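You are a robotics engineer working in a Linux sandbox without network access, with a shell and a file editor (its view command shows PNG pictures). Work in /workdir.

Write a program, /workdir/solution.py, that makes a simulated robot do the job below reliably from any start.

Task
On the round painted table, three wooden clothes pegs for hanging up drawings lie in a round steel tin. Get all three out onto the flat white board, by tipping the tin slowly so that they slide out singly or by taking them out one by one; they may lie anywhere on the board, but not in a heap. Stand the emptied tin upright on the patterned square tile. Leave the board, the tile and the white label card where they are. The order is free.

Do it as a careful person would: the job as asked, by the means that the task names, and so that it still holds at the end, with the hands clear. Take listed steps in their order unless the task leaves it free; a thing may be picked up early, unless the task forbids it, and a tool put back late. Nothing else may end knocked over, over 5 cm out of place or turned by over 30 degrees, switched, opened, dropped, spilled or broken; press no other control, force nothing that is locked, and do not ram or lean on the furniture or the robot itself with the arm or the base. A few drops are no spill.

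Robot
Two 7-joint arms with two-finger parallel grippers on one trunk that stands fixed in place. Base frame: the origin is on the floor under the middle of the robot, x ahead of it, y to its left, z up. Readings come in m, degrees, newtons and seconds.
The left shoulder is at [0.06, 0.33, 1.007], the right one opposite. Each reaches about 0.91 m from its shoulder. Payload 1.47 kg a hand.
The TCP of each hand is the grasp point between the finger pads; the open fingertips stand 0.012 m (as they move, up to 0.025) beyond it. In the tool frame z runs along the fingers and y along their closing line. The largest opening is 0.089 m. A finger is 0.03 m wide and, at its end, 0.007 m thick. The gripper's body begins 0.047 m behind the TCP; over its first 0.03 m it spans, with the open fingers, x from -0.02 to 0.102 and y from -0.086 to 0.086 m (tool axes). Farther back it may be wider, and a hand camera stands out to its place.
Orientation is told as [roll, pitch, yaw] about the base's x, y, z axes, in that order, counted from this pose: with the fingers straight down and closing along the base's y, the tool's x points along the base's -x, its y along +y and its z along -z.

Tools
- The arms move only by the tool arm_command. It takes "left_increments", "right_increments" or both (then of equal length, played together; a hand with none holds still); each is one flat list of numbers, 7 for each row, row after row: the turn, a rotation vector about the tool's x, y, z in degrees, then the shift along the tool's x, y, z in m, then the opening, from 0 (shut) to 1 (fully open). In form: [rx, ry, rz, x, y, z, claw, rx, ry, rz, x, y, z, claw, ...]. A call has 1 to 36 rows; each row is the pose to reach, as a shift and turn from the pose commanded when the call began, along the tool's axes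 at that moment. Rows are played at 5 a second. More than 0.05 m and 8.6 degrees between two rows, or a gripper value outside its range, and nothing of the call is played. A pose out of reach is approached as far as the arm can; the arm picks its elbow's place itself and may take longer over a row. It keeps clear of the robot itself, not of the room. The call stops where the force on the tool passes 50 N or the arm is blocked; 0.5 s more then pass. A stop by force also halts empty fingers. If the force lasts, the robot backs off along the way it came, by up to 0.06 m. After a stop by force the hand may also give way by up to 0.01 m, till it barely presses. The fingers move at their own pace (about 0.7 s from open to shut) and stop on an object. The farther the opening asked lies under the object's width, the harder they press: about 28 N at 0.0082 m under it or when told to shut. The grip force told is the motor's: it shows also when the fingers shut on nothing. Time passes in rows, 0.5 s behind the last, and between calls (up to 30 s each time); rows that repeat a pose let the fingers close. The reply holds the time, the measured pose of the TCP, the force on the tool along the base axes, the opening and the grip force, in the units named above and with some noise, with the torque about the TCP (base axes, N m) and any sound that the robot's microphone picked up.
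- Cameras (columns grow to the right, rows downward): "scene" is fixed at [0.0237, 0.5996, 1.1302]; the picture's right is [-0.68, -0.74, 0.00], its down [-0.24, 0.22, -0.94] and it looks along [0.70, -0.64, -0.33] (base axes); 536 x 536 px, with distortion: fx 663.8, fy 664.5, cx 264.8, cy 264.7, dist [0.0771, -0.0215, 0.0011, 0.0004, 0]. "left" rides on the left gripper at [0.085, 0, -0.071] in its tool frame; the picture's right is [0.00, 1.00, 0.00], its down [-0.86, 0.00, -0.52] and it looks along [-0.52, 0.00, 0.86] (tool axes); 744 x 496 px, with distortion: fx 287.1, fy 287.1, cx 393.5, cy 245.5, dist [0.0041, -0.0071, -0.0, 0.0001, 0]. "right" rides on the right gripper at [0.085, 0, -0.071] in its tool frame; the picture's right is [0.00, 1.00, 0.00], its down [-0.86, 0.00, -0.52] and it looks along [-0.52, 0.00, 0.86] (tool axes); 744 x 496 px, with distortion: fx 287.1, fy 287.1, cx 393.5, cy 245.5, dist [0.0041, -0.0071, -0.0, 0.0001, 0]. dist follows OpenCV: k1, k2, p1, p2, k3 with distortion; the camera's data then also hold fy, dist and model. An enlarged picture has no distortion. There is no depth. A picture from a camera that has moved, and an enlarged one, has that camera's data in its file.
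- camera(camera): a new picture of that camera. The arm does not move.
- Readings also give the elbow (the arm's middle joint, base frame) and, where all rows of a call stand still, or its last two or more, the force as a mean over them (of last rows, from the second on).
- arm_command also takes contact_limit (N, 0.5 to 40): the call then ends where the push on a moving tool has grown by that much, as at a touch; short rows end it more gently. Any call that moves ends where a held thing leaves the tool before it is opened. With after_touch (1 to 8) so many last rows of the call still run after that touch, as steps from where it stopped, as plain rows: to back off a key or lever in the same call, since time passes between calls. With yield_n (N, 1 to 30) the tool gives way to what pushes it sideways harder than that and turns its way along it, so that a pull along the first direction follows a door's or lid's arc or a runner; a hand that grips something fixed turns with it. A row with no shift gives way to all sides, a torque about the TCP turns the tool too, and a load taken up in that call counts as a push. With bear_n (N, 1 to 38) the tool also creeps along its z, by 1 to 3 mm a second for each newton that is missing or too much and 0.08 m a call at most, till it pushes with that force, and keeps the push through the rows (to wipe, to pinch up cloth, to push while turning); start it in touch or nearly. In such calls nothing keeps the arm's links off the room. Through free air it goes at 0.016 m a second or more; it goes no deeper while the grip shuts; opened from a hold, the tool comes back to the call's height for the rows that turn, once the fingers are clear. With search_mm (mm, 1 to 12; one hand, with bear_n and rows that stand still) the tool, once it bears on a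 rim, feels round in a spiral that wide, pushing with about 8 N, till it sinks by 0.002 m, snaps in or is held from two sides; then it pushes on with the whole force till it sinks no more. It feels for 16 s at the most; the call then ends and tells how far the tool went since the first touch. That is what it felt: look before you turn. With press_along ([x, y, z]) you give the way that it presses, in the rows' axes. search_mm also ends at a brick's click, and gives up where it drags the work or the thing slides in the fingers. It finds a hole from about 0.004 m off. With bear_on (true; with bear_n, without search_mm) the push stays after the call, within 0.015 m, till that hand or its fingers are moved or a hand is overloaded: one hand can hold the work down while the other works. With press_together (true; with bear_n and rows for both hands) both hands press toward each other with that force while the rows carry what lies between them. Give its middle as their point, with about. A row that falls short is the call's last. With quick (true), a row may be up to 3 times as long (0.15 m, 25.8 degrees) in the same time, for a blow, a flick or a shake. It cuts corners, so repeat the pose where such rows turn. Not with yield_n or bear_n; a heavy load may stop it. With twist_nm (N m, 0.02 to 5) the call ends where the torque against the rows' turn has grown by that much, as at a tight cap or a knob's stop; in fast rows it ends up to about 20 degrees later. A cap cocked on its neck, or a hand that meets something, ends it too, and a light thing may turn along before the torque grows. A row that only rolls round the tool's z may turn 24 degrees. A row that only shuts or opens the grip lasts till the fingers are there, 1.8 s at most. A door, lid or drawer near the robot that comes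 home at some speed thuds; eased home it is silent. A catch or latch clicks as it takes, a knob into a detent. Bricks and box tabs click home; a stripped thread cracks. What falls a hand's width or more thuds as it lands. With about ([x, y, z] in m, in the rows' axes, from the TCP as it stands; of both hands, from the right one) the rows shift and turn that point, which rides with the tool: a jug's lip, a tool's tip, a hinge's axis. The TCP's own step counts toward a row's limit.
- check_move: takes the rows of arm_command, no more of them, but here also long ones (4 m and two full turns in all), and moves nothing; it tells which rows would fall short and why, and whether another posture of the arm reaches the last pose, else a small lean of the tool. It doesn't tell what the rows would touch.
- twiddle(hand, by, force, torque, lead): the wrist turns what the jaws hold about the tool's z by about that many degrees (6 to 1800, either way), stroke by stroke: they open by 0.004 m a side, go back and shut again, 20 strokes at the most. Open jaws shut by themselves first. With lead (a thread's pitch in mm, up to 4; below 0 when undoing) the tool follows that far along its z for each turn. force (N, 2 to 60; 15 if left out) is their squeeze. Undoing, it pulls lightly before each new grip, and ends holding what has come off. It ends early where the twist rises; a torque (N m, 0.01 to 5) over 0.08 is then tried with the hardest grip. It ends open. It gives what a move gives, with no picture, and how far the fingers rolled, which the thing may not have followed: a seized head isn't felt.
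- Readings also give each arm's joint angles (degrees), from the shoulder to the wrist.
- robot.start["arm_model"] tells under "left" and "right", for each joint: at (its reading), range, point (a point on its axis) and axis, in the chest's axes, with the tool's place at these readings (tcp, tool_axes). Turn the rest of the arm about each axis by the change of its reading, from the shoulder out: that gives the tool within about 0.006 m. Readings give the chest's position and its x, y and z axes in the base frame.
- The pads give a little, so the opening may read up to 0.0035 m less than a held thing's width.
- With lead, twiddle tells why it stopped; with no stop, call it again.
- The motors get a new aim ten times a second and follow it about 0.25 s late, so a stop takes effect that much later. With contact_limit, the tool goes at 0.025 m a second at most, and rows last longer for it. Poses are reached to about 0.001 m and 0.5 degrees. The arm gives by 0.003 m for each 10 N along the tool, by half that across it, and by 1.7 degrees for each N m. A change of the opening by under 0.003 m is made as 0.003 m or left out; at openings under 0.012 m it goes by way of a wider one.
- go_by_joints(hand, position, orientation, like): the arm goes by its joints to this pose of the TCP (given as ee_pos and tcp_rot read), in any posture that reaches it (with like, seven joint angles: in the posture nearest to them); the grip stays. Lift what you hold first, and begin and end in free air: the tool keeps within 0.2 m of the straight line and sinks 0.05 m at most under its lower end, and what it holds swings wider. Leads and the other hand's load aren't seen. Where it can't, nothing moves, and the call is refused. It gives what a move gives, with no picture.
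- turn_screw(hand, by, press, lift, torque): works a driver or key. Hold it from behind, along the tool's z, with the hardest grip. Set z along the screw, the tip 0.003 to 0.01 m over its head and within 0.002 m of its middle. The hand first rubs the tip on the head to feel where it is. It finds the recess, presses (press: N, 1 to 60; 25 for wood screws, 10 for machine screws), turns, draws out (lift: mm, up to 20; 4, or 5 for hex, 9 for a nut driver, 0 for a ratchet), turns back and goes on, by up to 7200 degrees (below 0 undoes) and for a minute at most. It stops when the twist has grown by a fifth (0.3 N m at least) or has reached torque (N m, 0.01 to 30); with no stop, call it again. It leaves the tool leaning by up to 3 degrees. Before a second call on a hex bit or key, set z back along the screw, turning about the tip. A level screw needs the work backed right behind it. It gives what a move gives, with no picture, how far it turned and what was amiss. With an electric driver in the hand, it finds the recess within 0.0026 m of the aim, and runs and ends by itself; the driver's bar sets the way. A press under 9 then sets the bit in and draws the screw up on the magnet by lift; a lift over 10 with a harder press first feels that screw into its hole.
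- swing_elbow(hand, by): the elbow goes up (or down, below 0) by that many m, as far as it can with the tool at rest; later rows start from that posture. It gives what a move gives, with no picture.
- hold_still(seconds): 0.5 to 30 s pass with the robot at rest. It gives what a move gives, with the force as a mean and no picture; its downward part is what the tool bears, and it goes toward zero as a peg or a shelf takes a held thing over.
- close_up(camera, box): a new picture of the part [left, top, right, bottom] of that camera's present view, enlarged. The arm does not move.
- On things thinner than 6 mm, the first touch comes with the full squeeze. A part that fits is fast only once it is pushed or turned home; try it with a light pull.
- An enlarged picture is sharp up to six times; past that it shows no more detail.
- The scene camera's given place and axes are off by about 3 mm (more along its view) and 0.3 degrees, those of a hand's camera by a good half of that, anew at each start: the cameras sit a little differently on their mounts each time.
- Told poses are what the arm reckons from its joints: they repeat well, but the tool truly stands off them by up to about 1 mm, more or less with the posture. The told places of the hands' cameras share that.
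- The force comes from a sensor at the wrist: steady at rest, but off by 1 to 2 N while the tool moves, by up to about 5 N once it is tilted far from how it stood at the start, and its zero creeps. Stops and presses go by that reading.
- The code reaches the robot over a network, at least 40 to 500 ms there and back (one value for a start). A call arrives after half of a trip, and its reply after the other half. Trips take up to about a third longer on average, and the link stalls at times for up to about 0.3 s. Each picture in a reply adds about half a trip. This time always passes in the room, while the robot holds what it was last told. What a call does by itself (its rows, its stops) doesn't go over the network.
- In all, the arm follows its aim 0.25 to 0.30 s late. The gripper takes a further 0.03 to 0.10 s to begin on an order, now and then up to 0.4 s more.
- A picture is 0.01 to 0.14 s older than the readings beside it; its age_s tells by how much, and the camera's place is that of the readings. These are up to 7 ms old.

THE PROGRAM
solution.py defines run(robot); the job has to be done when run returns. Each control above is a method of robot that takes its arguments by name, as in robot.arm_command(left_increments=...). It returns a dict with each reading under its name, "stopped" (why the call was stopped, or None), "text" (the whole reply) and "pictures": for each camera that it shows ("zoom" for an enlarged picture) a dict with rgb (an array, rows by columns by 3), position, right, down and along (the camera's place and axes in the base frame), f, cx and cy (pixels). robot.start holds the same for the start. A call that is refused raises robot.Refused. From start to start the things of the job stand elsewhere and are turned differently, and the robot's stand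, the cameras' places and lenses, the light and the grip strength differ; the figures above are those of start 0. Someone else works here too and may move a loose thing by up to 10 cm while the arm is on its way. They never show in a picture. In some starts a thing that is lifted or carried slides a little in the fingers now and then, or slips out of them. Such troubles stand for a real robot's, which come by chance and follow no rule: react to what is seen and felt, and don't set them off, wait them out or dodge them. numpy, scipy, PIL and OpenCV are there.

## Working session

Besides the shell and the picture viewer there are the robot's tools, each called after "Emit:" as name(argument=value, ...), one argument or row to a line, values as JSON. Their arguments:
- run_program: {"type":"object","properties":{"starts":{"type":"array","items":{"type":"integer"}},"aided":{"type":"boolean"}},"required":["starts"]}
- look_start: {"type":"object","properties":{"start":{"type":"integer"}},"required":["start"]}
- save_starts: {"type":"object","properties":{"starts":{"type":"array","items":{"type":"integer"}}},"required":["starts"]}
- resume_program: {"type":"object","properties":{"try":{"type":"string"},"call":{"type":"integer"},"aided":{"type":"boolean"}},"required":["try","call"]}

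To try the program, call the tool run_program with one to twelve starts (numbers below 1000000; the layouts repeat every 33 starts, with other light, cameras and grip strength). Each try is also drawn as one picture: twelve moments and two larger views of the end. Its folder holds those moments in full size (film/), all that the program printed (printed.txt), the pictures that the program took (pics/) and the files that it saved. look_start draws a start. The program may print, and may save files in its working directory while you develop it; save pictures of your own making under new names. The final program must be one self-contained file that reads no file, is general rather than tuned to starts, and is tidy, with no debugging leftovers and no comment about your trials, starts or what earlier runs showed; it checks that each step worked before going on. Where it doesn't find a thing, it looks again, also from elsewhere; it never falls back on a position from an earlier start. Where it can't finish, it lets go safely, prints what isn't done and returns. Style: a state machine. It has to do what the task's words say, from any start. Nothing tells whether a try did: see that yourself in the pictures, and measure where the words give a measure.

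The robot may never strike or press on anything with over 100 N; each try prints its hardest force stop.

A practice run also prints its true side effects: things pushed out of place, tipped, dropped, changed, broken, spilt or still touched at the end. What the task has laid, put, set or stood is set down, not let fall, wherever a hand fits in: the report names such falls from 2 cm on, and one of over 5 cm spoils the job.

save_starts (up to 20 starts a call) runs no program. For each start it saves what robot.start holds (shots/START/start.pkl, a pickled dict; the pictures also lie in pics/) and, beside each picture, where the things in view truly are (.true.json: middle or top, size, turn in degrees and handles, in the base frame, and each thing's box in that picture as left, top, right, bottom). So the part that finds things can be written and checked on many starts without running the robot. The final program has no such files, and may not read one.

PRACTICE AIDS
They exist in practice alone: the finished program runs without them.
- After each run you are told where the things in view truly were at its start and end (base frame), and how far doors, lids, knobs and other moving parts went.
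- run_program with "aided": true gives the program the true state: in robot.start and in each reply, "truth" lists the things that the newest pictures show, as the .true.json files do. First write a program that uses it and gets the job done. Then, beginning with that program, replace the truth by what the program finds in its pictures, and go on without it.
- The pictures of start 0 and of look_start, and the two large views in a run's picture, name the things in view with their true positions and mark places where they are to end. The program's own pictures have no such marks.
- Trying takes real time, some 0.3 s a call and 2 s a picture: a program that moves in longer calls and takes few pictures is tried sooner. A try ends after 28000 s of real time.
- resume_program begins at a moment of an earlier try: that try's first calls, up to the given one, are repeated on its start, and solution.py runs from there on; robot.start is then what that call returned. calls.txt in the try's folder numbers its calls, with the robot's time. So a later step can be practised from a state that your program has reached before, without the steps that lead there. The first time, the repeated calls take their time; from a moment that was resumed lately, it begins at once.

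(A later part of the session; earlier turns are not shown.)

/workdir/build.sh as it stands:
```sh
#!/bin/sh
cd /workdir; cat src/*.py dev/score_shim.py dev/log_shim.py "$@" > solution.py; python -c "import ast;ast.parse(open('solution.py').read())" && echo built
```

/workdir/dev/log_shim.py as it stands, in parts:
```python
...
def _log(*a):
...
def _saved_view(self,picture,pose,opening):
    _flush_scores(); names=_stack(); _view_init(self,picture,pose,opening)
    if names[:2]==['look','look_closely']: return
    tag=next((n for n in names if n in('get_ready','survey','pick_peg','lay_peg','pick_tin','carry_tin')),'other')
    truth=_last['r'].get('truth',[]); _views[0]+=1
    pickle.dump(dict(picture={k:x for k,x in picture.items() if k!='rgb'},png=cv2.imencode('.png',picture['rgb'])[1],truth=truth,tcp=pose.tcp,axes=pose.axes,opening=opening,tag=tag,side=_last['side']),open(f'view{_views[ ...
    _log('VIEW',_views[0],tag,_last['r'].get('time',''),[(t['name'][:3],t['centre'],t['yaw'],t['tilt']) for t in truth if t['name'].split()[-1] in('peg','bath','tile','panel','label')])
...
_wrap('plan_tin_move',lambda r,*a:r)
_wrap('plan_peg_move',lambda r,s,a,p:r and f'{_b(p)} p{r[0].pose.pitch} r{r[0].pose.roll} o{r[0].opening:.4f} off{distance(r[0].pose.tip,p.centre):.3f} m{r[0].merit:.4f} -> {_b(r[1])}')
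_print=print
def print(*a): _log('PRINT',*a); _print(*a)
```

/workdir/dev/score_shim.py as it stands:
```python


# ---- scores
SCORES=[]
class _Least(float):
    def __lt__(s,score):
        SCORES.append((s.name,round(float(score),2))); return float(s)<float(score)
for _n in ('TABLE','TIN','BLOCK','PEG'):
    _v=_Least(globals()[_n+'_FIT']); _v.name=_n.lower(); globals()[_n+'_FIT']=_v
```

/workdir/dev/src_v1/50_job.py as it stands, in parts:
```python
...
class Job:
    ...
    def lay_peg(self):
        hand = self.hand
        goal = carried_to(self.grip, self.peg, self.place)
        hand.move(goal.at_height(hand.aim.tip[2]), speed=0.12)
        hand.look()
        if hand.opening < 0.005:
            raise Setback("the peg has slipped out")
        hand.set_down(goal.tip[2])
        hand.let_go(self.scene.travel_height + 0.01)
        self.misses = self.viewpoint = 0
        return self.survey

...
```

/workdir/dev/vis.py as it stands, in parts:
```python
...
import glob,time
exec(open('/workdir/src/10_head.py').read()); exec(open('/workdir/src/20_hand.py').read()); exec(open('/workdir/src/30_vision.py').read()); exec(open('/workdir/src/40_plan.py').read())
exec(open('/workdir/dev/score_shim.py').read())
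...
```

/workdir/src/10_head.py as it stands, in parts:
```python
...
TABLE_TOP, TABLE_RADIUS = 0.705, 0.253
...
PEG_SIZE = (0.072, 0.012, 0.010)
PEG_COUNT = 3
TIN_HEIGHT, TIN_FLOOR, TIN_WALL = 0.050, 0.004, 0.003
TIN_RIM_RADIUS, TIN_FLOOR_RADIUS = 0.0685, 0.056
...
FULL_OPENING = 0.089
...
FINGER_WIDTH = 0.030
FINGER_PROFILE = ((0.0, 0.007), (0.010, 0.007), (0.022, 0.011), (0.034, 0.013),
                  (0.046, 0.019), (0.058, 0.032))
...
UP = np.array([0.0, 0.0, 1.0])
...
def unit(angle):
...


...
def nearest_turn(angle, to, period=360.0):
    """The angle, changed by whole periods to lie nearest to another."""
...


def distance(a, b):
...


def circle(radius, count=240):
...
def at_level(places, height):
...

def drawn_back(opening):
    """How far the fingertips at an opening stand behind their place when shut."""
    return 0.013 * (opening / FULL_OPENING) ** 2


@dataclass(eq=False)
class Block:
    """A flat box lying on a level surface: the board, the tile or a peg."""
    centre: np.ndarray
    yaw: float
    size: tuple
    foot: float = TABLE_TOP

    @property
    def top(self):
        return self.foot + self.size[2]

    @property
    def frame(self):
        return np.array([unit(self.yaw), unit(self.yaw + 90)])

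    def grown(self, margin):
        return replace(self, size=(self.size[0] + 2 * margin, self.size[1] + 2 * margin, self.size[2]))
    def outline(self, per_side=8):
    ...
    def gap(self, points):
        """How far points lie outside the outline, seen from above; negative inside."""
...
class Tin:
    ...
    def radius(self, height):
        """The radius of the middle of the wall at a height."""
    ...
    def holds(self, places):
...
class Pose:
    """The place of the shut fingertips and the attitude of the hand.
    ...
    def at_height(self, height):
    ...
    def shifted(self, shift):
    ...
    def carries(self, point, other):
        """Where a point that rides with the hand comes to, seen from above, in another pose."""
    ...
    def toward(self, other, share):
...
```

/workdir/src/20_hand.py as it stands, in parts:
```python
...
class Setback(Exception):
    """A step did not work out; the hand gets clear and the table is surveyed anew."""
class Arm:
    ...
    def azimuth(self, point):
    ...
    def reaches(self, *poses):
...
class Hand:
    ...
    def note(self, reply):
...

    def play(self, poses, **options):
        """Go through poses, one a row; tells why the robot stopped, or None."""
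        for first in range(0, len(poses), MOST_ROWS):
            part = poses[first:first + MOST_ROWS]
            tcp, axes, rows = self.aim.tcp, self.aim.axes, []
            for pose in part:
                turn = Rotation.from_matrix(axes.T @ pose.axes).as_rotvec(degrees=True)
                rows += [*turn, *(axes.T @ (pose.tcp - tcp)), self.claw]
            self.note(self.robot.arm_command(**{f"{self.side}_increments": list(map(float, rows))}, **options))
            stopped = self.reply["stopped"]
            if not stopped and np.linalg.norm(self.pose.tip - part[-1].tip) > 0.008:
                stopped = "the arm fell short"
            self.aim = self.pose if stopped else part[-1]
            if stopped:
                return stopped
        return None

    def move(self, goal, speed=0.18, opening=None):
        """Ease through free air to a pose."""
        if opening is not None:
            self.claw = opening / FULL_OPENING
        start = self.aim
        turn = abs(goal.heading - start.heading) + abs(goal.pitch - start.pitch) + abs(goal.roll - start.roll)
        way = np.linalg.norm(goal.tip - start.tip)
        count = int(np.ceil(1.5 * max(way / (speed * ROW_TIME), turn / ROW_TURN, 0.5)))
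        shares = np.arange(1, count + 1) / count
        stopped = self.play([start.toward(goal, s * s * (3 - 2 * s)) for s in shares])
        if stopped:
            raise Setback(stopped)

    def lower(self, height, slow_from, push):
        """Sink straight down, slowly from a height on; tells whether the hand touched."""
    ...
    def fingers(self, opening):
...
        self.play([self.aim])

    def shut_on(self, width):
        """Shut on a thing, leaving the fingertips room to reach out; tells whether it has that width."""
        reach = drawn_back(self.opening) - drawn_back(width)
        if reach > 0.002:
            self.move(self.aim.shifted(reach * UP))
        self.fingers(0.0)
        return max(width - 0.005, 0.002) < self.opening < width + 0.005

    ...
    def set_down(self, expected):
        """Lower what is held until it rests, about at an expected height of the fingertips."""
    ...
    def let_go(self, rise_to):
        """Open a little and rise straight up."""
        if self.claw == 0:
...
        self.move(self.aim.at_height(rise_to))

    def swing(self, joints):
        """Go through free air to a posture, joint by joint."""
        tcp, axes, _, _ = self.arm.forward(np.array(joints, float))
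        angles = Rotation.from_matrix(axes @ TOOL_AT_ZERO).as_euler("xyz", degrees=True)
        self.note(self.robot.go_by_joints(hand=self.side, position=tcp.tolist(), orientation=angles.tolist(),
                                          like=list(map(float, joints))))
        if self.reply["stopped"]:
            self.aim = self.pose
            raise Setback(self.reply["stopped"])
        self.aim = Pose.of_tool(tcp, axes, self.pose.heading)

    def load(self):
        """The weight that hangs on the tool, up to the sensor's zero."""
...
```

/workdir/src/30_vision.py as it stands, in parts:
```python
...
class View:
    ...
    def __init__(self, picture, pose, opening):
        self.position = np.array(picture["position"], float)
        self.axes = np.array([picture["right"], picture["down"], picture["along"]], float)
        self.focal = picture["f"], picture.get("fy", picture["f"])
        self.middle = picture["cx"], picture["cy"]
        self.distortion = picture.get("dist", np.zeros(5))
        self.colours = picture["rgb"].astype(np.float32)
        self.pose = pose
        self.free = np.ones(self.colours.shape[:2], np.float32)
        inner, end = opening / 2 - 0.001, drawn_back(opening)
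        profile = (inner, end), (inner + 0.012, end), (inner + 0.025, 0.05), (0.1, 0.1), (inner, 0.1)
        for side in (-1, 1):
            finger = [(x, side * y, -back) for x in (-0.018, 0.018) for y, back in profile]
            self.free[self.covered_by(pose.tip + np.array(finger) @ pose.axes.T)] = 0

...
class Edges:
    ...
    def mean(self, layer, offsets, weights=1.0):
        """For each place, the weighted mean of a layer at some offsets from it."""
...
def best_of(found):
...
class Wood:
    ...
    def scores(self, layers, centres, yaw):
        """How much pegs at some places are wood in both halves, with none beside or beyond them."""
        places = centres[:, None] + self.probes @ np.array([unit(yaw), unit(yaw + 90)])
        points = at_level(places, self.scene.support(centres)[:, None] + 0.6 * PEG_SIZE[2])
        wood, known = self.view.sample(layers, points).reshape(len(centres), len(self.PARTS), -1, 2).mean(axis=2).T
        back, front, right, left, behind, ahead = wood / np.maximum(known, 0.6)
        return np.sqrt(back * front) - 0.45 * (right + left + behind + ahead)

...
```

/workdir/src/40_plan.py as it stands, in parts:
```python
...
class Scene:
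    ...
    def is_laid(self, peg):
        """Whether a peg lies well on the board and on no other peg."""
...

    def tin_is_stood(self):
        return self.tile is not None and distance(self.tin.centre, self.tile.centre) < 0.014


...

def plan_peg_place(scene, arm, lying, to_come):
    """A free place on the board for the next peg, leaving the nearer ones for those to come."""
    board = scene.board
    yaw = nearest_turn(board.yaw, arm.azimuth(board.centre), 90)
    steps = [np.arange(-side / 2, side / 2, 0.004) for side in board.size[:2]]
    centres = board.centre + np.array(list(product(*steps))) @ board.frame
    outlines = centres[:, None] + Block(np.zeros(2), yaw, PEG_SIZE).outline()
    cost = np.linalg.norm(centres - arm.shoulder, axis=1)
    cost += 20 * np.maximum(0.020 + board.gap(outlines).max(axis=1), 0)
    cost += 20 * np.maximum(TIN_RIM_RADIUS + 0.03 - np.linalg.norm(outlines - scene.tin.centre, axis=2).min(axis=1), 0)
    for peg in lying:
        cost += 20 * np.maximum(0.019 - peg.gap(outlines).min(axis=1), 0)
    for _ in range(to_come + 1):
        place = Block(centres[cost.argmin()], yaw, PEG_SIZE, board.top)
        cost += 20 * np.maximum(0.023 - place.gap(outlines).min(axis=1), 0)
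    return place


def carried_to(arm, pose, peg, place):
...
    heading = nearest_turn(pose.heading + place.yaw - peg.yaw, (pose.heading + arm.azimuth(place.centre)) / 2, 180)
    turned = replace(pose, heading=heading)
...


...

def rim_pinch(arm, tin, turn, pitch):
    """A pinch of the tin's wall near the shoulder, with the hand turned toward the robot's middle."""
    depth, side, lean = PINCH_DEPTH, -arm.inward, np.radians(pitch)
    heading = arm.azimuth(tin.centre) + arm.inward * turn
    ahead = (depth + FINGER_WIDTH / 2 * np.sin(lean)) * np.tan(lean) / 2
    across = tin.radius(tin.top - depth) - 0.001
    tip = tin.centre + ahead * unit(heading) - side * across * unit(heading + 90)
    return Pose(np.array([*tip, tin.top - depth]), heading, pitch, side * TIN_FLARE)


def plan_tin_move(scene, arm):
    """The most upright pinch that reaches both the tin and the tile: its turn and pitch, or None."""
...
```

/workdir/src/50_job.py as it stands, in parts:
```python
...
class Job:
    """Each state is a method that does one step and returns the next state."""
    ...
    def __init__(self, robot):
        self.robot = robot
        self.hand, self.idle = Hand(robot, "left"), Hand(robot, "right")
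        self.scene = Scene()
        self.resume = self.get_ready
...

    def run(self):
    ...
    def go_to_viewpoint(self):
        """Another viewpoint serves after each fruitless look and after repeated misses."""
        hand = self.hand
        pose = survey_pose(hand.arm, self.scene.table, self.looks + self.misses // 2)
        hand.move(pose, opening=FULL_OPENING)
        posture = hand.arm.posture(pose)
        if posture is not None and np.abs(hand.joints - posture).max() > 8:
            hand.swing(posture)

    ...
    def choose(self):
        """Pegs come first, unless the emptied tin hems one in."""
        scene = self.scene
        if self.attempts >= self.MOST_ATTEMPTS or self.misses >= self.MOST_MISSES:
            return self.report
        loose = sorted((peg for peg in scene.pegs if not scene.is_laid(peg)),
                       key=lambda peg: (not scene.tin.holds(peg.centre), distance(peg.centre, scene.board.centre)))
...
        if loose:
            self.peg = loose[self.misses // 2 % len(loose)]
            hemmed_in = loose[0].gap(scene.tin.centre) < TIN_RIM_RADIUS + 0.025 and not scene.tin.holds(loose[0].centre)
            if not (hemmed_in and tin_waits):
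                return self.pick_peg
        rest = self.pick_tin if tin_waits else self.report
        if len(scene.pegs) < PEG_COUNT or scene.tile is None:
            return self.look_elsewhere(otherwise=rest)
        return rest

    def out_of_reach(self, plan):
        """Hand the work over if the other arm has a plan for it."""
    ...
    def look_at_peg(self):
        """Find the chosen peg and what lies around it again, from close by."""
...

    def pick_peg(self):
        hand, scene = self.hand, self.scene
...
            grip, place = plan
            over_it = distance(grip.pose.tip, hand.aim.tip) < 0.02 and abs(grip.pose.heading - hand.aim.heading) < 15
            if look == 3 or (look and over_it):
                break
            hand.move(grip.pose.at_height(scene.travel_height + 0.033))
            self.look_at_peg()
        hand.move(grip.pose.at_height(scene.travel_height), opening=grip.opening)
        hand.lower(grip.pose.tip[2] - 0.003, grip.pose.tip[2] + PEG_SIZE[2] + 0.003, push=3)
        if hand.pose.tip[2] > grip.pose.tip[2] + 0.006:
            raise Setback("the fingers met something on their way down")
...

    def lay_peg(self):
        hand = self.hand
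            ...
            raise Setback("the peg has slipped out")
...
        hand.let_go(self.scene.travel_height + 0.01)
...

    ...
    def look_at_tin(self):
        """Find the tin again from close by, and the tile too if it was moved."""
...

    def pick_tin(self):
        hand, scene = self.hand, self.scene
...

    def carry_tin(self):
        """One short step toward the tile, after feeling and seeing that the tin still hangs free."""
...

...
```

```bash
cd /workdir && python dev/brief.py 010_start26 60 215; grep -B2 "fell short" runs/010_start2[68]/log.txt | cut -d/ -f2- | cut -c1-260
```

```text
PRINT lay_peg: sabotage edge
VIEW 7 survey  clo[0.525, 0.009, 0.71]y-2t180
pegs (0.528,0.147,0.709 y1) (0.529,0.119,0.709 y0) (0.530,0.008,0.705 y-2)
plan (0.528,0.147,0.709 y1) p0 r0 o0.0190 off0.000 m0.0030 -> (0.524,-0.079,0.717 y0)
scores peg:0.78 peg:0.77 peg:0.58
VIEW 8 pick_peg  
pegs (0.525,0.118,0.709 y1) (0.525,0.146,0.709 y1)
plan (0.525,0.146,0.709 y1) p0 r0 o0.0190 off0.000 m0.0030 -> (0.524,-0.079,0.717 y0)
scores peg:0.84 peg:0.78
84.2 l pick_peg lower tip=[0.5255,0.1463,0.7102] hpr=[0.7,-0.3,0.0] F=[-0.3,0.1,0.5] w=0.0189 g=0.1 row 19: TOUCH
SABOTAGE any 0.18
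PRINT lay_peg: sabotage any
VIEW 9 survey  clo[0.524, 0.105, 0.714]y0t0
pegs (0.531,0.008,0.705 y-2) (0.528,0.119,0.709 y-1) (0.526,0.106,0.709 y1)
plan (0.528,0.119,0.709 y-1) p0 r0 o0.0215 off0.001 m-0.0036 -> (0.524,-0.078,0.717 y0)
scores peg:0.6 peg:0.38 peg:0.75
VIEW 10 pick_peg  
pegs (0.523,0.105,0.709 y-1) (0.524,0.118,0.709 y178)
plan (0.524,0.118,0.709 y178) p0 r0 o0.0888 off0.000 m-0.0037 -> (0.524,-0.078,0.717 y0)
scores peg:0.45 peg:0.72
VIEW 11 pick_peg  
pegs (0.525,0.120,0.709 y-2) (0.525,0.105,0.709 y1)
plan (0.525,0.120,0.709 y-2) p0 r0 o0.0888 off0.000 m-0.0028 -> (0.524,-0.078,0.717 y0)
scores peg:0.46 peg:0.85
117.7 l pick_peg lower tip=[0.5245,0.1199,0.6954] hpr=[-91.9,0.1,0.1] F=[0.2,0.0,0.1] w=0.0888 g=0.0 row 22: TOUCH
130.2 l lay_peg lower tip=[0.5233,-0.0781,0.7094] hpr=[-90.3,0.1,0.2] F=[0.4,-0.1,0.2] w=0.072 g=28.0 row 14: TOUCH
VIEW 12 survey  clo[0.524, -0.08, 0.722]y0t0 clo[0.524, -0.093, 0.722]y2t0
pegs (0.528,0.008,0.705 y-2) (0.524,-0.080,0.717 y0) (0.524,-0.094,0.717 y2)
plan (0.528,0.008,0.705 y-2) p0 r0 o0.0240 off0.000 m0.0048 -> (0.524,-0.043,0.717 y0)
scores peg:0.65 peg:0.42 peg:0.78
VIEW 13 pick_peg  
pegs (0.527,0.008,0.705 y-2)
plan (0.527,0.008,0.705 y-2) p0 r0 o0.0240 off0.000 m0.0051 -> (0.524,-0.043,0.717 y0)
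scores peg:0.71
154.9 l pick_peg lower tip=[0.5287,0.0057,0.7079] hpr=[-2.3,0.3,-0.5] F=[-2.6,0.3,11.8] w=0.0243 g=0.3
PRINT pick_peg: the arm fell short
166.5 l get_clear lower tip=[0.5273,0.0068,0.7084] hpr=[-1.8,0.1,0.1] F=[0.0,0.2,2.0] w=0.0123 g=28.2
168.0 l get_clear lower tip=[0.527,0.0071,0.7084] hpr=[-1.8,0.1,0.2] F=[-0.3,0.6,1.1] w=0.0123 g=27.4 row 3: TOUCH
VIEW 14 survey  clo[0.524, 0.007, 0.71]y-2t180
pegs (0.527,0.006,0.705 y-2) (0.523,-0.080,0.717 y1) (0.524,-0.094,0.717 y2)
plan (0.527,0.006,0.705 y-2) p0 r0 o0.0190 off0.000 m0.0030 -> (0.524,-0.042,0.717 y-0)
scores peg:0.62 peg:0.43 peg:0.78
VIEW 15 pick_peg  
pegs (0.525,0.007,0.705 y-2)
plan (0.525,0.007,0.705 y-2) p0 r0 o0.0240 off0.000 m0.0036 -> (0.524,-0.042,0.717 y-0)
scores peg:0.71
189.9 l pick_peg lower tip=[0.5267,0.0051,0.7077] hpr=[-2.1,0.2,-0.7] F=[-1.5,0.0,10.6] w=0.0237 g=0.1
PRINT pick_peg: the arm fell short
201.4 l get_clear lower tip=[0.5256,0.0066,0.7083] hpr=[-2.2,0.0,0.0] F=[-0.4,0.3,2.4] w=0.0123 g=27.9
202.8 l get_clear lower tip=[0.5253,0.0067,0.7083] hpr=[-2.1,0.0,0.0] F=[-0.4,0.0,0.9] w=0.0123 g=27.8 row 2: TOUCH
VIEW 16 survey  clo[0.522, 0.007, 0.71]y-2t180
pegs (0.527,0.007,0.705 y-2) (0.520,-0.079,0.717 y0) (0.524,-0.093,0.717 y1)
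plan (0.527,0.007,0.705 y-2) p0 r0 o0.0240 off0.000 m0.0033 -> (0.523,-0.042,0.717 y0)
scores peg:0.58 peg:0.43 peg:0.74
010_start26/log.txt-LOG 156.3 l pick_peg fingers tip=[0.5281, 0.0027, 0.708] hpr=[-2.0, 0.5, -0.7] q=[29, 38, 6, 104, -6, 37, 37] F=[-0.2, -3.7, 9.8] w=0.0123 g=27.8 stop= []
010_start26/log.txt-LOG 158.3 l pick_peg move tip=[0.5273, 0.0077, 0.7604] hpr=[-1.8, 0.1, 0.2] q=[29, 32, 6, 104, -5, 44, 36] F=[0.3, 0.1, -0.3] w=0.0123 g=27.6 stop= []
010_start26/log.txt:PRINT pick_peg: the arm fell short
--
010_start26/log.txt-LOG 191.2 l pick_peg fingers tip=[0.5267, 0.0025, 0.7079] hpr=[-2.3, 0.4, -0.8] q=[28, 38, 7, 105, -7, 37, 37] F=[-0.9, -2.6, 11.3] w=0.0123 g=27.7 stop= []
010_start26/log.txt-LOG 193.2 l pick_peg move tip=[0.5253, 0.007, 0.7596] hpr=[-2.1, -0.1, 0.0] q=[28, 32, 8, 105, -6, 44, 37] F=[0.5, 0.3, -0.5] w=0.0123 g=27.7 stop= []
010_start26/log.txt:PRINT pick_peg: the arm fell short
--
010_start28/log.txt-LOG 276.6 l get_clear fingers tip=[0.5156, 0.0448, 0.7046] hpr=[-56.1, 0.0, -0.1] q=[37, 34, -5, 112, 5, 34, -28] F=[-0.7, -1.7, 2.2] w=0.0155 g=0.1 stop= []
010_start28/log.txt-LOG 278.5 l get_clear move tip=[0.5145, 0.0476, 0.7869] hpr=[-56.1, -0.6, -0.3] q=[37, 24, -6, 112, 3, 45, -26] F=[0.0, -0.3, 0.3] w=0.0158 g=0.1 stop= []
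010_start28/log.txt:PRINT get_clear: the arm fell short
```

```bash
cd /workdir && python dev/brief.py 010_start28 30 285 | grep -v "^scores" | cut -c1-150 | tail -48; echo; python dev/brief.py 010_start27 30 150 | grep "SAB\|VIEW.*survey\|left the\|PRINT"
```

```text
pegs (0.573,-0.003,0.717 y23) (0.558,0.113,0.709 y43) (0.502,0.040,0.705 y36)
plan (0.558,0.113,0.709 y43) p0 r-10 o0.0215 off0.016 m0.0000 -> (0.576,-0.048,0.717 y0)
VIEW 12 pick_peg  
pegs (0.548,0.101,0.709 y44)
plan (0.548,0.101,0.709 y44) p0 r-10 o0.0215 off0.001 m0.0015 -> (0.576,-0.048,0.717 y0)
152.6 l pick_peg lower tip=[0.5463,0.1011,0.7114] hpr=[44.1,0.1,-9.9] F=[0.5,-0.1,0.7] w=0.0216 g=0.2 row 19: TOUCH
163.3 l lay_peg lower tip=[0.5757,-0.0465,0.7212] hpr=[0.2,0.1,-10.2] F=[0.1,0.3,0.9] w=0.0122 g=27.9 row 15: TOUCH
VIEW 13 survey  clo[0.576, -0.047, 0.722]y0t0
pegs (0.574,-0.002,0.717 y23) (0.579,-0.043,0.717 y0) (0.502,0.040,0.705 y36)
plan_tin_move (90, 0)
VIEW 14 pick_tin  
plan_tin_move (90, 0)
189.2 l pick_tin lower tip=[0.4618,0.1539,0.7301] hpr=[-113.8,0.0,8.6] F=[0.5,-0.3,0.5] w=0.0299 g=0.1
VIEW 15 carry_tin  ult[0.519, 0.129, 0.763]y-5t1
find_held_tin (0.527,0.129,0.733 y0)
VIEW 16 carry_tin  ult[0.544, 0.128, 0.763]y-4t1
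find_held_tin (0.552,0.128,0.733 y0)
VIEW 17 carry_tin  ult[0.569, 0.127, 0.763]y-4t1
find_held_tin (0.577,0.127,0.733 y0)
VIEW 18 carry_tin  ult[0.593, 0.126, 0.763]y-3t1
find_held_tin (0.600,0.127,0.733 y0)
VIEW 19 carry_tin  ult[0.617, 0.125, 0.763]y-3t1
find_held_tin (0.625,0.125,0.733 y0)
VIEW 20 carry_tin  ult[0.643, 0.124, 0.763]y-2t1
find_held_tin (0.647,0.126,0.736 y0)
VIEW 21 carry_tin  ult[0.667, 0.123, 0.762]y-1t1
find_held_tin (0.675,0.123,0.733 y0)
VIEW 22 carry_tin  ult[0.691, 0.121, 0.762]y-1t1
find_held_tin (0.695,0.123,0.736 y0)
VIEW 23 carry_tin  ult[0.716, 0.12, 0.762]y0t1
find_held_tin (0.719,0.122,0.736 y0)
VIEW 24 carry_tin  ult[0.741, 0.119, 0.763]y1t1
find_held_tin (0.745,0.120,0.736 y0)
VIEW 25 carry_tin  ult[0.765, 0.118, 0.762]y2t1
find_held_tin (0.772,0.119,0.733 y0)
245.8 l stand_tin lower tip=[0.7309,0.1341,0.7384] hpr=[-106.4,0.0,9.1] F=[0.5,-0.5,-0.9] w=0.0058 g=27.2 row 12: TOUCH
VIEW 26 survey  ult[0.791, 0.116, 0.738]y2t0
pegs (0.574,-0.003,0.717 y23) (0.579,-0.043,0.717 y-0) (0.516,0.048,0.705 y34)
plan (0.516,0.048,0.705 y34) p0 r0 o0.0888 off0.000 m0.0018 -> (0.576,-0.088,0.717 y0)
VIEW 27 pick_peg  
pegs (0.515,0.047,0.705 y34) (0.573,-0.004,0.717 y24)
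plan (0.515,0.047,0.705 y34) p0 r0 o0.0888 off0.000 m0.0018 -> (0.576,-0.088,0.717 y0)
271.1 l pick_peg lower tip=[0.5142,0.0471,0.6921] hpr=[-56.0,-0.4,-0.3] F=[-0.6,0.0,2.5] w=0.0889 g=0.6
PRINT pick_peg: the fingers did not shut on one peg
PRINT get_clear: the arm fell short
VIEW 28 survey  clo[0.58, -0.05, 0.722]y0t0 clo[0.475, 0.088, 0.711]y42t90 clo[0.575, -0.01, 0.722]y23t180 pri[0.624, -0.043, 0.711]y180t0
pegs (0.584,-0.046,0.717 y-0) (0.579,-0.006,0.717 y23) (0.475,0.089,0.705 y42)
plan (0.475,0.089,0.705 y42) p0 r0 o0.0240 off0.000 m0.0058 -> (0.580,-0.081,0.717 y0)

SABOTAGE rim 0.24
PRINT lay_peg: sabotage rim
VIEW 5 survey  clo[0.588, 0.071, 0.71]y1t0
SABOTAGE edge 0.6
57.8 l lay_peg move tip=[0.5813,-0.005,0.7658] hpr=[0.3,-0.2,-0.2] F=[0.2,0.1,-0.2] w=0.0 g=23.1 row 10: the held thing left the tool
PRINT lay_peg: stopped in row 10 (left hand): the held thing left the tool; the commanded pose is now the measured one
VIEW 7 survey  clo[0.582, -0.001, 0.71]y1t0
VIEW 9 survey  clo[0.576, -0.114, 0.722]y0t0
SABOTAGE edge 0.73
PRINT lay_peg: sabotage edge
VIEW 11 survey  clo[0.581, -0.008, 0.71]y1t0
```

```bash
cd /workdir && for s in 30 32; do python dev/brief.py 010_start$s | grep -B9 -A2 "PRINT pick_peg" | cut -c1-150; echo; done; grep -h "pick_peg lower" runs/010*/log.txt runs/009*/log.txt | python -c "
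import sys,re,collections
c=collections.Counter()
for l in sys.stdin:
    z=float(re.search(r'tip=\[.*?, .*?, (.*?)\]',l)[1]); c[(round(z,3),'stopped' in l)]+=1
print(sorted(c.items()))"
```

```text
VIEW 23 survey  ult[0.8, 0.175, 0.738]y-178t0
pegs (0.624,0.003,0.717 y0) (0.625,-0.034,0.717 y-0) (0.597,0.067,0.705 y19)
plan (0.597,0.067,0.705 y19) p0 r0 o0.0240 off0.000 m0.0058 -> (0.626,-0.066,0.717 y0)
scores peg:0.76 peg:0.76 peg:0.67
VIEW 24 pick_peg  
pegs (0.598,0.071,0.705 y18) (0.628,0.008,0.717 y0)
plan (0.598,0.071,0.705 y18) p0 r0 o0.0240 off0.000 m0.0058 -> (0.626,-0.066,0.717 y0)
scores peg:0.76 peg:0.74
214.4 l pick_peg lower tip=[0.5975,0.0705,0.7045] hpr=[18.7,-0.4,0.2] F=[-0.1,0.3,0.5] w=0.0236 g=0.1 row 21: TOUCH
PRINT pick_peg: the fingers did not shut on one peg
VIEW 25 survey  clo[0.541, 0.085, 0.71]y-161t0
pegs (0.623,0.003,0.717 y0) (0.626,-0.034,0.717 y-0) (0.537,0.080,0.705 y19)

VIEW 10 pick_peg  
pegs (0.588,0.035,0.705 y0)
plan (0.588,0.035,0.705 y0) p12 r10 o0.0240 off0.000 m0.0043 -> (0.578,-0.131,0.717 y0)
scores peg:0.78
VIEW 11 pick_peg  
pegs (0.585,0.036,0.705 y0)
plan (0.585,0.036,0.705 y0) p12 r10 o0.0240 off0.000 m0.0024 -> (0.578,-0.131,0.717 y0)
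scores peg:0.78
101.2 l pick_peg lower tip=[0.5844,0.0352,0.743] hpr=[0.6,11.6,10.2] F=[-0.5,-0.4,0.8] w=0.0237 g=0.0 row 6: TOUCH
PRINT pick_peg: the fingers met something on their way down
VIEW 12 survey  
pegs (0.583,-0.060,0.717 y174) (0.591,0.035,0.705 y0) (0.600,0.125,0.709 y-1)

[((0.692, False), 1), ((0.692, True), 2), ((0.695, True), 2), ((0.704, True), 1), ((0.705, True), 4), ((0.708, False), 3), ((0.708, True), 15), ((0.709, True), 4), ((0.71, True), 17), ((0.711, True), 22), ((0.712, True), 1), ((0.713, True), 1), ((0.716, True), 1), ((0.718, True), 3), ((0.719, True), 5), ((0.743, True), 1)]
```

```bash
cd /workdir && cp -r src dev/src_v2 && python - <<'E'
p='src/10_head.py'; s=open(p).read()
a=s.index("def drawn_back"); b=s.index("@dataclass(eq=False)\nclass Block"); s=s[:a]+s[b:]
open(p,'w').write(s)

p='src/30_vision.py'; s=open(p).read()
s=s.replace("""        inner, end = opening / 2 - 0.001, drawn_back(opening)
""","""        inner, end = opening / 2 - 0.001, 0.013 * (opening / FULL_OPENING) ** 2
""")
s=s.replace("""        return np.sqrt(back * front) - 0.45 * (right + left + behind + ahead)""",
"""        beside = 0.25 * np.maximum(right, left) + 0.65 * np.minimum(right, left)
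        return np.sqrt(back * front) - beside - 0.45 * (behind + ahead)""")
open(p,'w').write(s)

p='src/20_hand.py'; s=open(p).read()
a=s.index("    def shut_on"); b=s.index("    @property\n    def holding")
s=s[:a]+s[b:]
s=s.replace("self.claw = min(opening / FULL_OPENING, 1.0)","self.claw = opening / FULL_OPENING")
s=s.replace("""            stopped = self.reply["stopped"]
            if not stopped and np.linalg.norm(self.pose.tip - part[-1].tip) > 0.008:
                stopped = "the arm fell short"
            self.aim = self.pose if stopped else part[-1]
            if stopped:
                return stopped
        return None
""","""            if self.reply["stopped"]:
                self.aim = self.pose
                return self.reply["stopped"]
            self.aim = part[-1]
        return None
""")
s=s.replace("""        if stopped:
            raise Setback(stopped)
""","""        if stopped or distance(self.pose.tip, goal.tip) > 0.008:
            raise Setback(stopped or "the arm fell short")
""")
open(p,'w').write(s)

p='src/40_plan.py'; s=open(p).read()
a=s.index("@dataclass(eq=False)\nclass Grip"); b=s.index("def plan_peg_place")
s=s[:a].rstrip()+'''

    def room(self, peg, points):
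        """The least gap between points that come straight down and all but a peg."""
        gaps = [TABLE_RADIUS - distance(points.mean(axis=0), self.table)]
        for block in (self.board, self.tile, *self.pegs):
            if block is not None and block is not peg and block.top > peg.foot + 0.002:
                gaps += list(block.gap(points[points[:, 2] < block.top + 0.002]))
        tin = self.tin
        low = points[points[:, 2] < tin.top + 0.003]
        radii = np.linalg.norm(low[:, :2] - tin.centre, axis=1)
        wall = tin.radius(low[:, 2]) - radii if tin.holds(peg.centre) else radii - TIN_RIM_RADIUS - 0.002
        return min(gaps + list(wall - TIN_WALL / 2))


@dataclass(eq=False)
class Grip:
    """A way to take a peg: the hand's pose, its opening, and the room that the fingers have."""
    pose: Pose
    opening: float
    room: float

    @property
    def fits(self):
        return self.room > 0.0012


def finger_points(pose, opening):
    """Points on the outside of both fingers."""
    local = [(x * FINGER_WIDTH / 2, side * (opening / 2 + y), -up)
             for side in (-1, 1) for x in (-1, -0.5, 0, 0.5, 1)
             for up, y in ((0.0, 0.0), *FINGER_PROFILE)]
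    return pose.tip + np.array(local) @ pose.axes.T


def plan_peg_grip(scene, arm, peg, pitch=0):
    """The grip on a peg that leaves the fingers most room."""
    heading, rated = nearest_turn(peg.yaw, arm.azimuth(peg.centre), 180), []
    for roll, along, left, right in product((0, -10, 10), (0, -0.008, 0.008, -0.016, 0.016, -0.023, 0.023),
                                            *[(0.002, 0.0035, 0.006)] * 2):
        opening = PEG_SIZE[1] + left + right
        place = peg.centre + along * unit(heading) + (left - right) / 2 * unit(heading + 90)
        pose = Pose(at_level(place, peg.foot), heading, pitch, roll)
        points = finger_points(pose, opening)
        rise = (peg.foot - points[:, 2].min()) * UP
        room = min(scene.room(peg, points + rise), left, right)
        merit = room + 0.05 * (left + right) - 0.1 * abs(along) - 0.00015 * abs(roll)
        rated.append((merit, Grip(pose.shifted(rise), opening, room)))
    return best_of(rated)[1]


def plan_peg_slide(scene, peg):
    """The short slide that takes a peg farthest from all around it: the room it then has, and the shift."""
    shifts = np.concatenate([circle(length, 16) for length in (0.012, 0.022)])
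    return best_of((scene.room(peg, at_level(peg.outline() + shift, peg.foot)), shift) for shift in shifts)


def pegs_to_lay(scene, arm):
    """The pegs not yet laid: those in the tin first, then the most accessible, then the nearest to the board."""
    def rank(peg):
        access = 1.0 if plan_peg_grip(scene, arm, peg).fits else plan_peg_slide(scene, peg)[0]
        return not scene.tin.holds(peg.centre), -access, distance(peg.centre, scene.board.centre)
    return sorted((peg for peg in scene.pegs if not scene.is_laid(peg)), key=rank)


'''+s[b:]
a=s.index("def carried_to"); b=s.index("def rim_pinch")
s=s[:a]+'''def carried_to(pose, peg, place):
    """The pose in which a peg that was taken in a pose lies at a place."""
    turned = replace(pose, heading=place.yaw)
    return turned.shifted([*(place.centre - pose.carries(peg.centre, turned)), place.foot - peg.foot])


def plan_peg_move(scene, arm, peg):
    """The most upright grip on a peg that also reaches a free place on the board, and that place; or None."""
    place = plan_peg_place(scene, arm, [other for other in scene.pegs
                                        if other is not peg and scene.board.gap(other.centre) < 0.04])
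    for pitch in (0, 12, 24):
        grip = plan_peg_grip(scene, arm, peg, pitch)
        if arm.reaches(grip.pose, carried_to(grip.pose, peg, place)):
            return grip, place
    return None


'''+s[b:]
s=s.replace("def plan_peg_place(scene, arm, lying, to_come):","def plan_peg_place(scene, arm, lying):").replace("for _ in range(to_come + 1):","for _ in range(PEG_COUNT - len(lying)):")
open(p,'w').write(s)

p='src/50_job.py'; s=open(p).read()
a=s.index("        loose = sorted("); b=s.index("        rest = self.pick_tin")
s=s[:a]+'''        pegs = pegs_to_lay(scene, self.hand.arm)
        tin_waits = scene.tile is not None and not scene.tin_is_stood()
        if pegs and not (tin_waits and scene.is_beside_tin(pegs[0])):
            self.peg = pegs[self.misses // 4 % len(pegs)]
            return self.approach_peg
'''+s[b:]
a=s.index("    def pick_peg(self):"); b=s.index("    def lay_peg(self):")
s=s[:a]+'''    def approach_peg(self):
        """Come over the peg and plan its grip; make room first if it has none, or after repeated misses."""
        hand, scene = self.hand, self.scene
        self.attempts, self.looks = self.attempts + 1, 0
        for look in range(4):
            plan = plan_peg_move(scene, hand.arm, self.peg)
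            if plan is None:
                return self.out_of_reach(plan_peg_move(scene, self.idle.arm, self.peg))
            self.grip, self.place = plan
            above = self.grip.pose.at_height(scene.travel_height + 0.033)
            if look == 3 or (look and hand.is_near(above)):
                break
            hand.move(above)
            self.look_at_peg()
        return self.pick_peg if self.grip.fits and self.misses % 3 < 2 else self.slide_peg

    def slide_peg(self):
        """Draw the peg into the open under the shut fingertips."""
        hand, peg, height = self.hand, self.peg, self.scene.travel_height
        _, shift = plan_peg_slide(self.scene, peg)
        place = peg.centre + 0.004 * shift / np.linalg.norm(shift)
        hand.move(replace(self.grip.pose, tip=at_level(place, height), roll=0), opening=0.0)
        hand.lower(peg.top - 0.007, peg.top + 0.004, push=3)
        if hand.pose.tip[2] > peg.top + 0.016:
            raise Setback("the fingers met something on their way down")
        hand.move(hand.aim.shifted(-0.003 * UP))
        hand.move(hand.aim.shifted(shift), speed=0.03)
        hand.move(hand.aim.at_height(height), speed=0.1)
        self.misses += 1
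        return self.survey

    def pick_peg(self):
        hand, grip, height = self.hand, self.grip, self.scene.travel_height
        floor = grip.pose.tip[2]
        hand.move(grip.pose.at_height(height), opening=grip.opening)
        hand.lower(floor - 0.007, floor + PEG_SIZE[2] + 0.003, push=3)
        if hand.pose.tip[2] > floor + 0.006:
            raise Setback("the fingers met something on their way down")
        hand.fingers(0.0)
        if not 0.007 < hand.opening < 0.016:
            raise Setback("the fingers did not shut on one peg")
        grip.pose = hand.aim
        hand.move(grip.pose.shifted((height - self.peg.foot) * UP), speed=0.1)
        return self.lay_peg

'''+s[b:]
s=s.replace('''        hand = self.hand
        hand.move(self.goal.at_height(hand.aim.tip[2]), speed=0.12)''','''        hand, goal = self.hand, carried_to(self.grip.pose, self.peg, self.place)
        hand.move(goal.at_height(hand.aim.tip[2]), speed=0.12)''').replace("hand.set_down(self.goal.tip[2])","hand.set_down(goal.tip[2])")
s=s.replace("self.peg = self.goal = self.pinch_style = self.empty_load = None","self.peg = self.grip = self.place = self.pinch = self.pinch_style = self.empty_load = None")
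a=s.index("    def pick_tin(self):"); b=s.index("    def carry_tin(self):")
s=s[:a]+'''    def approach_tin(self):
        """Come over the tin's wall and plan its pinch."""
        hand, scene = self.hand, self.scene
        self.attempts, self.looks = self.attempts + 1, 0
        for look in range(4):
            self.pinch_style = plan_tin_move(scene, hand.arm)
            if self.pinch_style is None:
                return self.out_of_reach(plan_tin_move(scene, self.idle.arm))
            above = rim_pinch(hand.arm, scene.tin, *self.pinch_style).at_height(scene.travel_height + 0.065)
            if look == 3 or (look and hand.is_near(above)):
                break
            hand.move(above)
            self.look_at_tin()
        return self.pick_tin

    def pick_tin(self):
        hand, scene = self.hand, self.scene
        pinch = rim_pinch(hand.arm, scene.tin, *self.pinch_style)
        hand.move(pinch.at_height(scene.travel_height + 0.003), opening=0.03)
        self.empty_load = hand.load()
        if hand.lower(pinch.tip[2], pinch.tip[2], push=4):
            raise Setback("the fingers met the tin")
        hand.fingers(0.0)
        if not 0.002 < hand.opening < 0.012:
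            raise Setback("the fingers did not shut on the tin's wall")
        hand.move(pinch.shifted((self.TIN_CARRIED - scene.tin.foot) * UP), speed=0.05)
        return self.carry_tin

'''+s[b:]
s=s.replace("self.pinch = self.pinch_style","self.pinch_style").replace("rest = self.pick_tin if","rest = self.approach_tin if")
open(p,'w').write(s)

p='src/40_plan.py'; s=open(p).read()
s=s.replace('''    def tin_is_stood(self):''','''    def is_beside_tin(self, peg):
        return not self.tin.holds(peg.centre) and peg.gap(self.tin.centre) < TIN_RIM_RADIUS + 0.025

    def tin_is_stood(self):''')
open(p,'w').write(s)
p='src/20_hand.py'; s=open(p).read()
s=s.replace('''    def play(self, poses''','''    def is_near(self, pose):
        return distance(self.aim.tip, pose.tip) < 0.02 and abs(self.aim.heading - pose.heading) < 15

    def play(self, poses''')
s=s.replace("self.fingers(self.opening + 0.016)","self.fingers(min(self.opening + 0.016, FULL_OPENING))")
open(p,'w').write(s)

p='dev/log_shim.py'; s=open(p).read()
s=s.replace("m{r[0].merit:.4f}","room{r[0].room:.4f}").replace("tag=next((n for n in names if n in('get_ready','survey','pick_peg','lay_peg','pick_tin','carry_tin')),'other')","tag=next((n for n in names if n in('get_ready','survey','approach_peg','lay_peg','approach_tin','carry_tin')),'other').replace('approach','pick')")
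open(p,'w').write(s)
E
cat > dev/sab_drop.py <<'E'


# ---- practice drops
import random,zlib
_rng=random.Random(); _sab={'n':0,'tin':0}
_lay=Job.lay_peg
def _drop_moving(hand,start,goal,s):
    way=np.linalg.norm(goal.tip-start.tip); n=int(np.ceil(way/.024))+1
    poses=[start.toward(goal,x) for x in np.linspace(0,1,n+1)[1:]]
    k=min(int(round(s*n)),n-1)
    tcp,axes,rows=start.tcp,start.axes,[]
    for i,p in enumerate(poses):
        rows+=[*Rotation.from_matrix(axes.T@p.axes).as_rotvec(degrees=True),*(axes.T@(p.tcp-tcp)),0.35 if i>=k else 0]
    hand.claw=.35; hand.note(hand.robot.arm_command(**{hand.side+'_increments':list(map(float,rows))})); hand.aim=hand.pose if hand.reply['stopped'] else goal
def lay_peg(self):
    hand,sc=self.hand,self.scene
    if _sab['n']==0: _rng.seed(zlib.crc32(np.array(self.robot.start['pictures']['left']['rgb']).tobytes()))
    start,goal=hand.aim,carried_to(self.grip.pose,self.peg,self.place).at_height(hand.aim.tip[2])
    if not sc.tin.holds(self.peg.centre) or _sab['n']>=3: return _lay(self)
    _sab['n']+=1
    shares=np.linspace(0,1,200); pts=np.array([start.carries(self.peg.centre,start.toward(goal,s)) for s in shares])
    kind=_rng.choice(KINDS)
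    if kind=='rim': s=shares[np.abs(np.linalg.norm(pts-sc.tin.centre,axis=1)-_rng.uniform(.054,.072)).argmin()]
    elif kind=='edge': s=shares[np.abs(sc.board.gap(pts)-_rng.uniform(-.006,.012)).argmin()]
    elif kind=='any': s=_rng.uniform(0,.8)
    elif kind=='moving': s=_rng.uniform(0.1,.7)
    else: return _lay(self)
    _log('SABOTAGE',kind,round(s,2))
    if kind=='moving' and abs(goal.heading-start.heading)<40: _drop_moving(hand,start,goal,s)
    else: hand.move(start.toward(goal,s),speed=.12); hand.fingers(.03)
    self.misses=-1
    raise Setback('sabotage '+kind)
Job.lay_peg=lay_peg
KINDS=['rim','edge','edge','moving']
E
./build.sh dev/sab_drop.py && cd dev && export OMP_NUM_THREADS=1 && timeout 500 python t_pegs.py '010*' | cut -c1-150
```

```text
built
bad 010_start28/010 0.71 -16.5 3.5 0.6
bad 010_start32/006 0.53 -1.8 -10.8 3.6
pick_peg 98 
 [[-5.8 -4.3 -1.2  2.9  7.6]
 [-4.7 -1.4  0.6  2.4  5.4]
 [-7.3 -1.4 -0.2  1.9  9.1]] scores [0.39   0.5585 0.77  ] false [0.16 0.18 0.2  0.27 0.29]
bad 010_start27/003 0.63 14.7 1.0 -0.7
bad 010_start27/007 0.77 10.6 0.9 2.9
bad 010_start28/007 0.57 10.7 1.0 -0.6
bad 010_start28/009 0.57 10.1 0.8 -1.2
bad 010_start28/011 0.69 15.2 1.7 -0.2
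bad 010_start28/013 0.52 -12.3 2.5 1.0
bad 010_start32/003 0.68 12.5 -1.6 -1.3
survey 170 
 [[-9.9 -3.7 -0.   6.   9.1]
 [-3.4 -3.   0.3  3.4  4.8]
 [-3.2 -0.9  0.   0.8  7.4]] scores [0.41 0.52 0.7 ] false [0.27 0.27 0.27 0.28 0.28]
```

```bash
cd /workdir && python - <<'E'
p='src/50_job.py'; s=open(p).read()
s=s.replace('''        return self.pick_peg if self.grip.fits and self.misses % 3 < 2 else self.slide_peg
''','''        first, second = (self.pick_peg, self.slide_peg) if self.grip.fits else (self.slide_peg, self.pick_peg)
        self.tried.append(second if self.tried[-2:] == [first, first] else first)
        return self.tried[-1]
''')
s=s.replace('"""Come over the peg and plan its grip; make room first if it has none, or after repeated misses."""','"""Come over the peg, then pick it if the fingers fit and slide it if not; neither thrice in vain."""')
s=s.replace("""        self.misses += 1
        return self.survey

    def pick_peg""","""        return self.survey

    def pick_peg""")
s=s.replace("        grip.pose = hand.aim\n","        grip.pose, self.tried = hand.aim, []\n")
s=s.replace("        self.attempts = self.misses = self.looks = 0\n","        self.attempts = self.misses = self.looks = 0\n        self.tried = []\n")
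s=s.replace("self.peg = pegs[self.misses // 4 % len(pegs)]","self.peg = pegs[len(self.tried) // 4 % len(pegs)]")
open(p,'w').write(s)
E
./build.sh dev/sab_drop.py
```

```text
built
```

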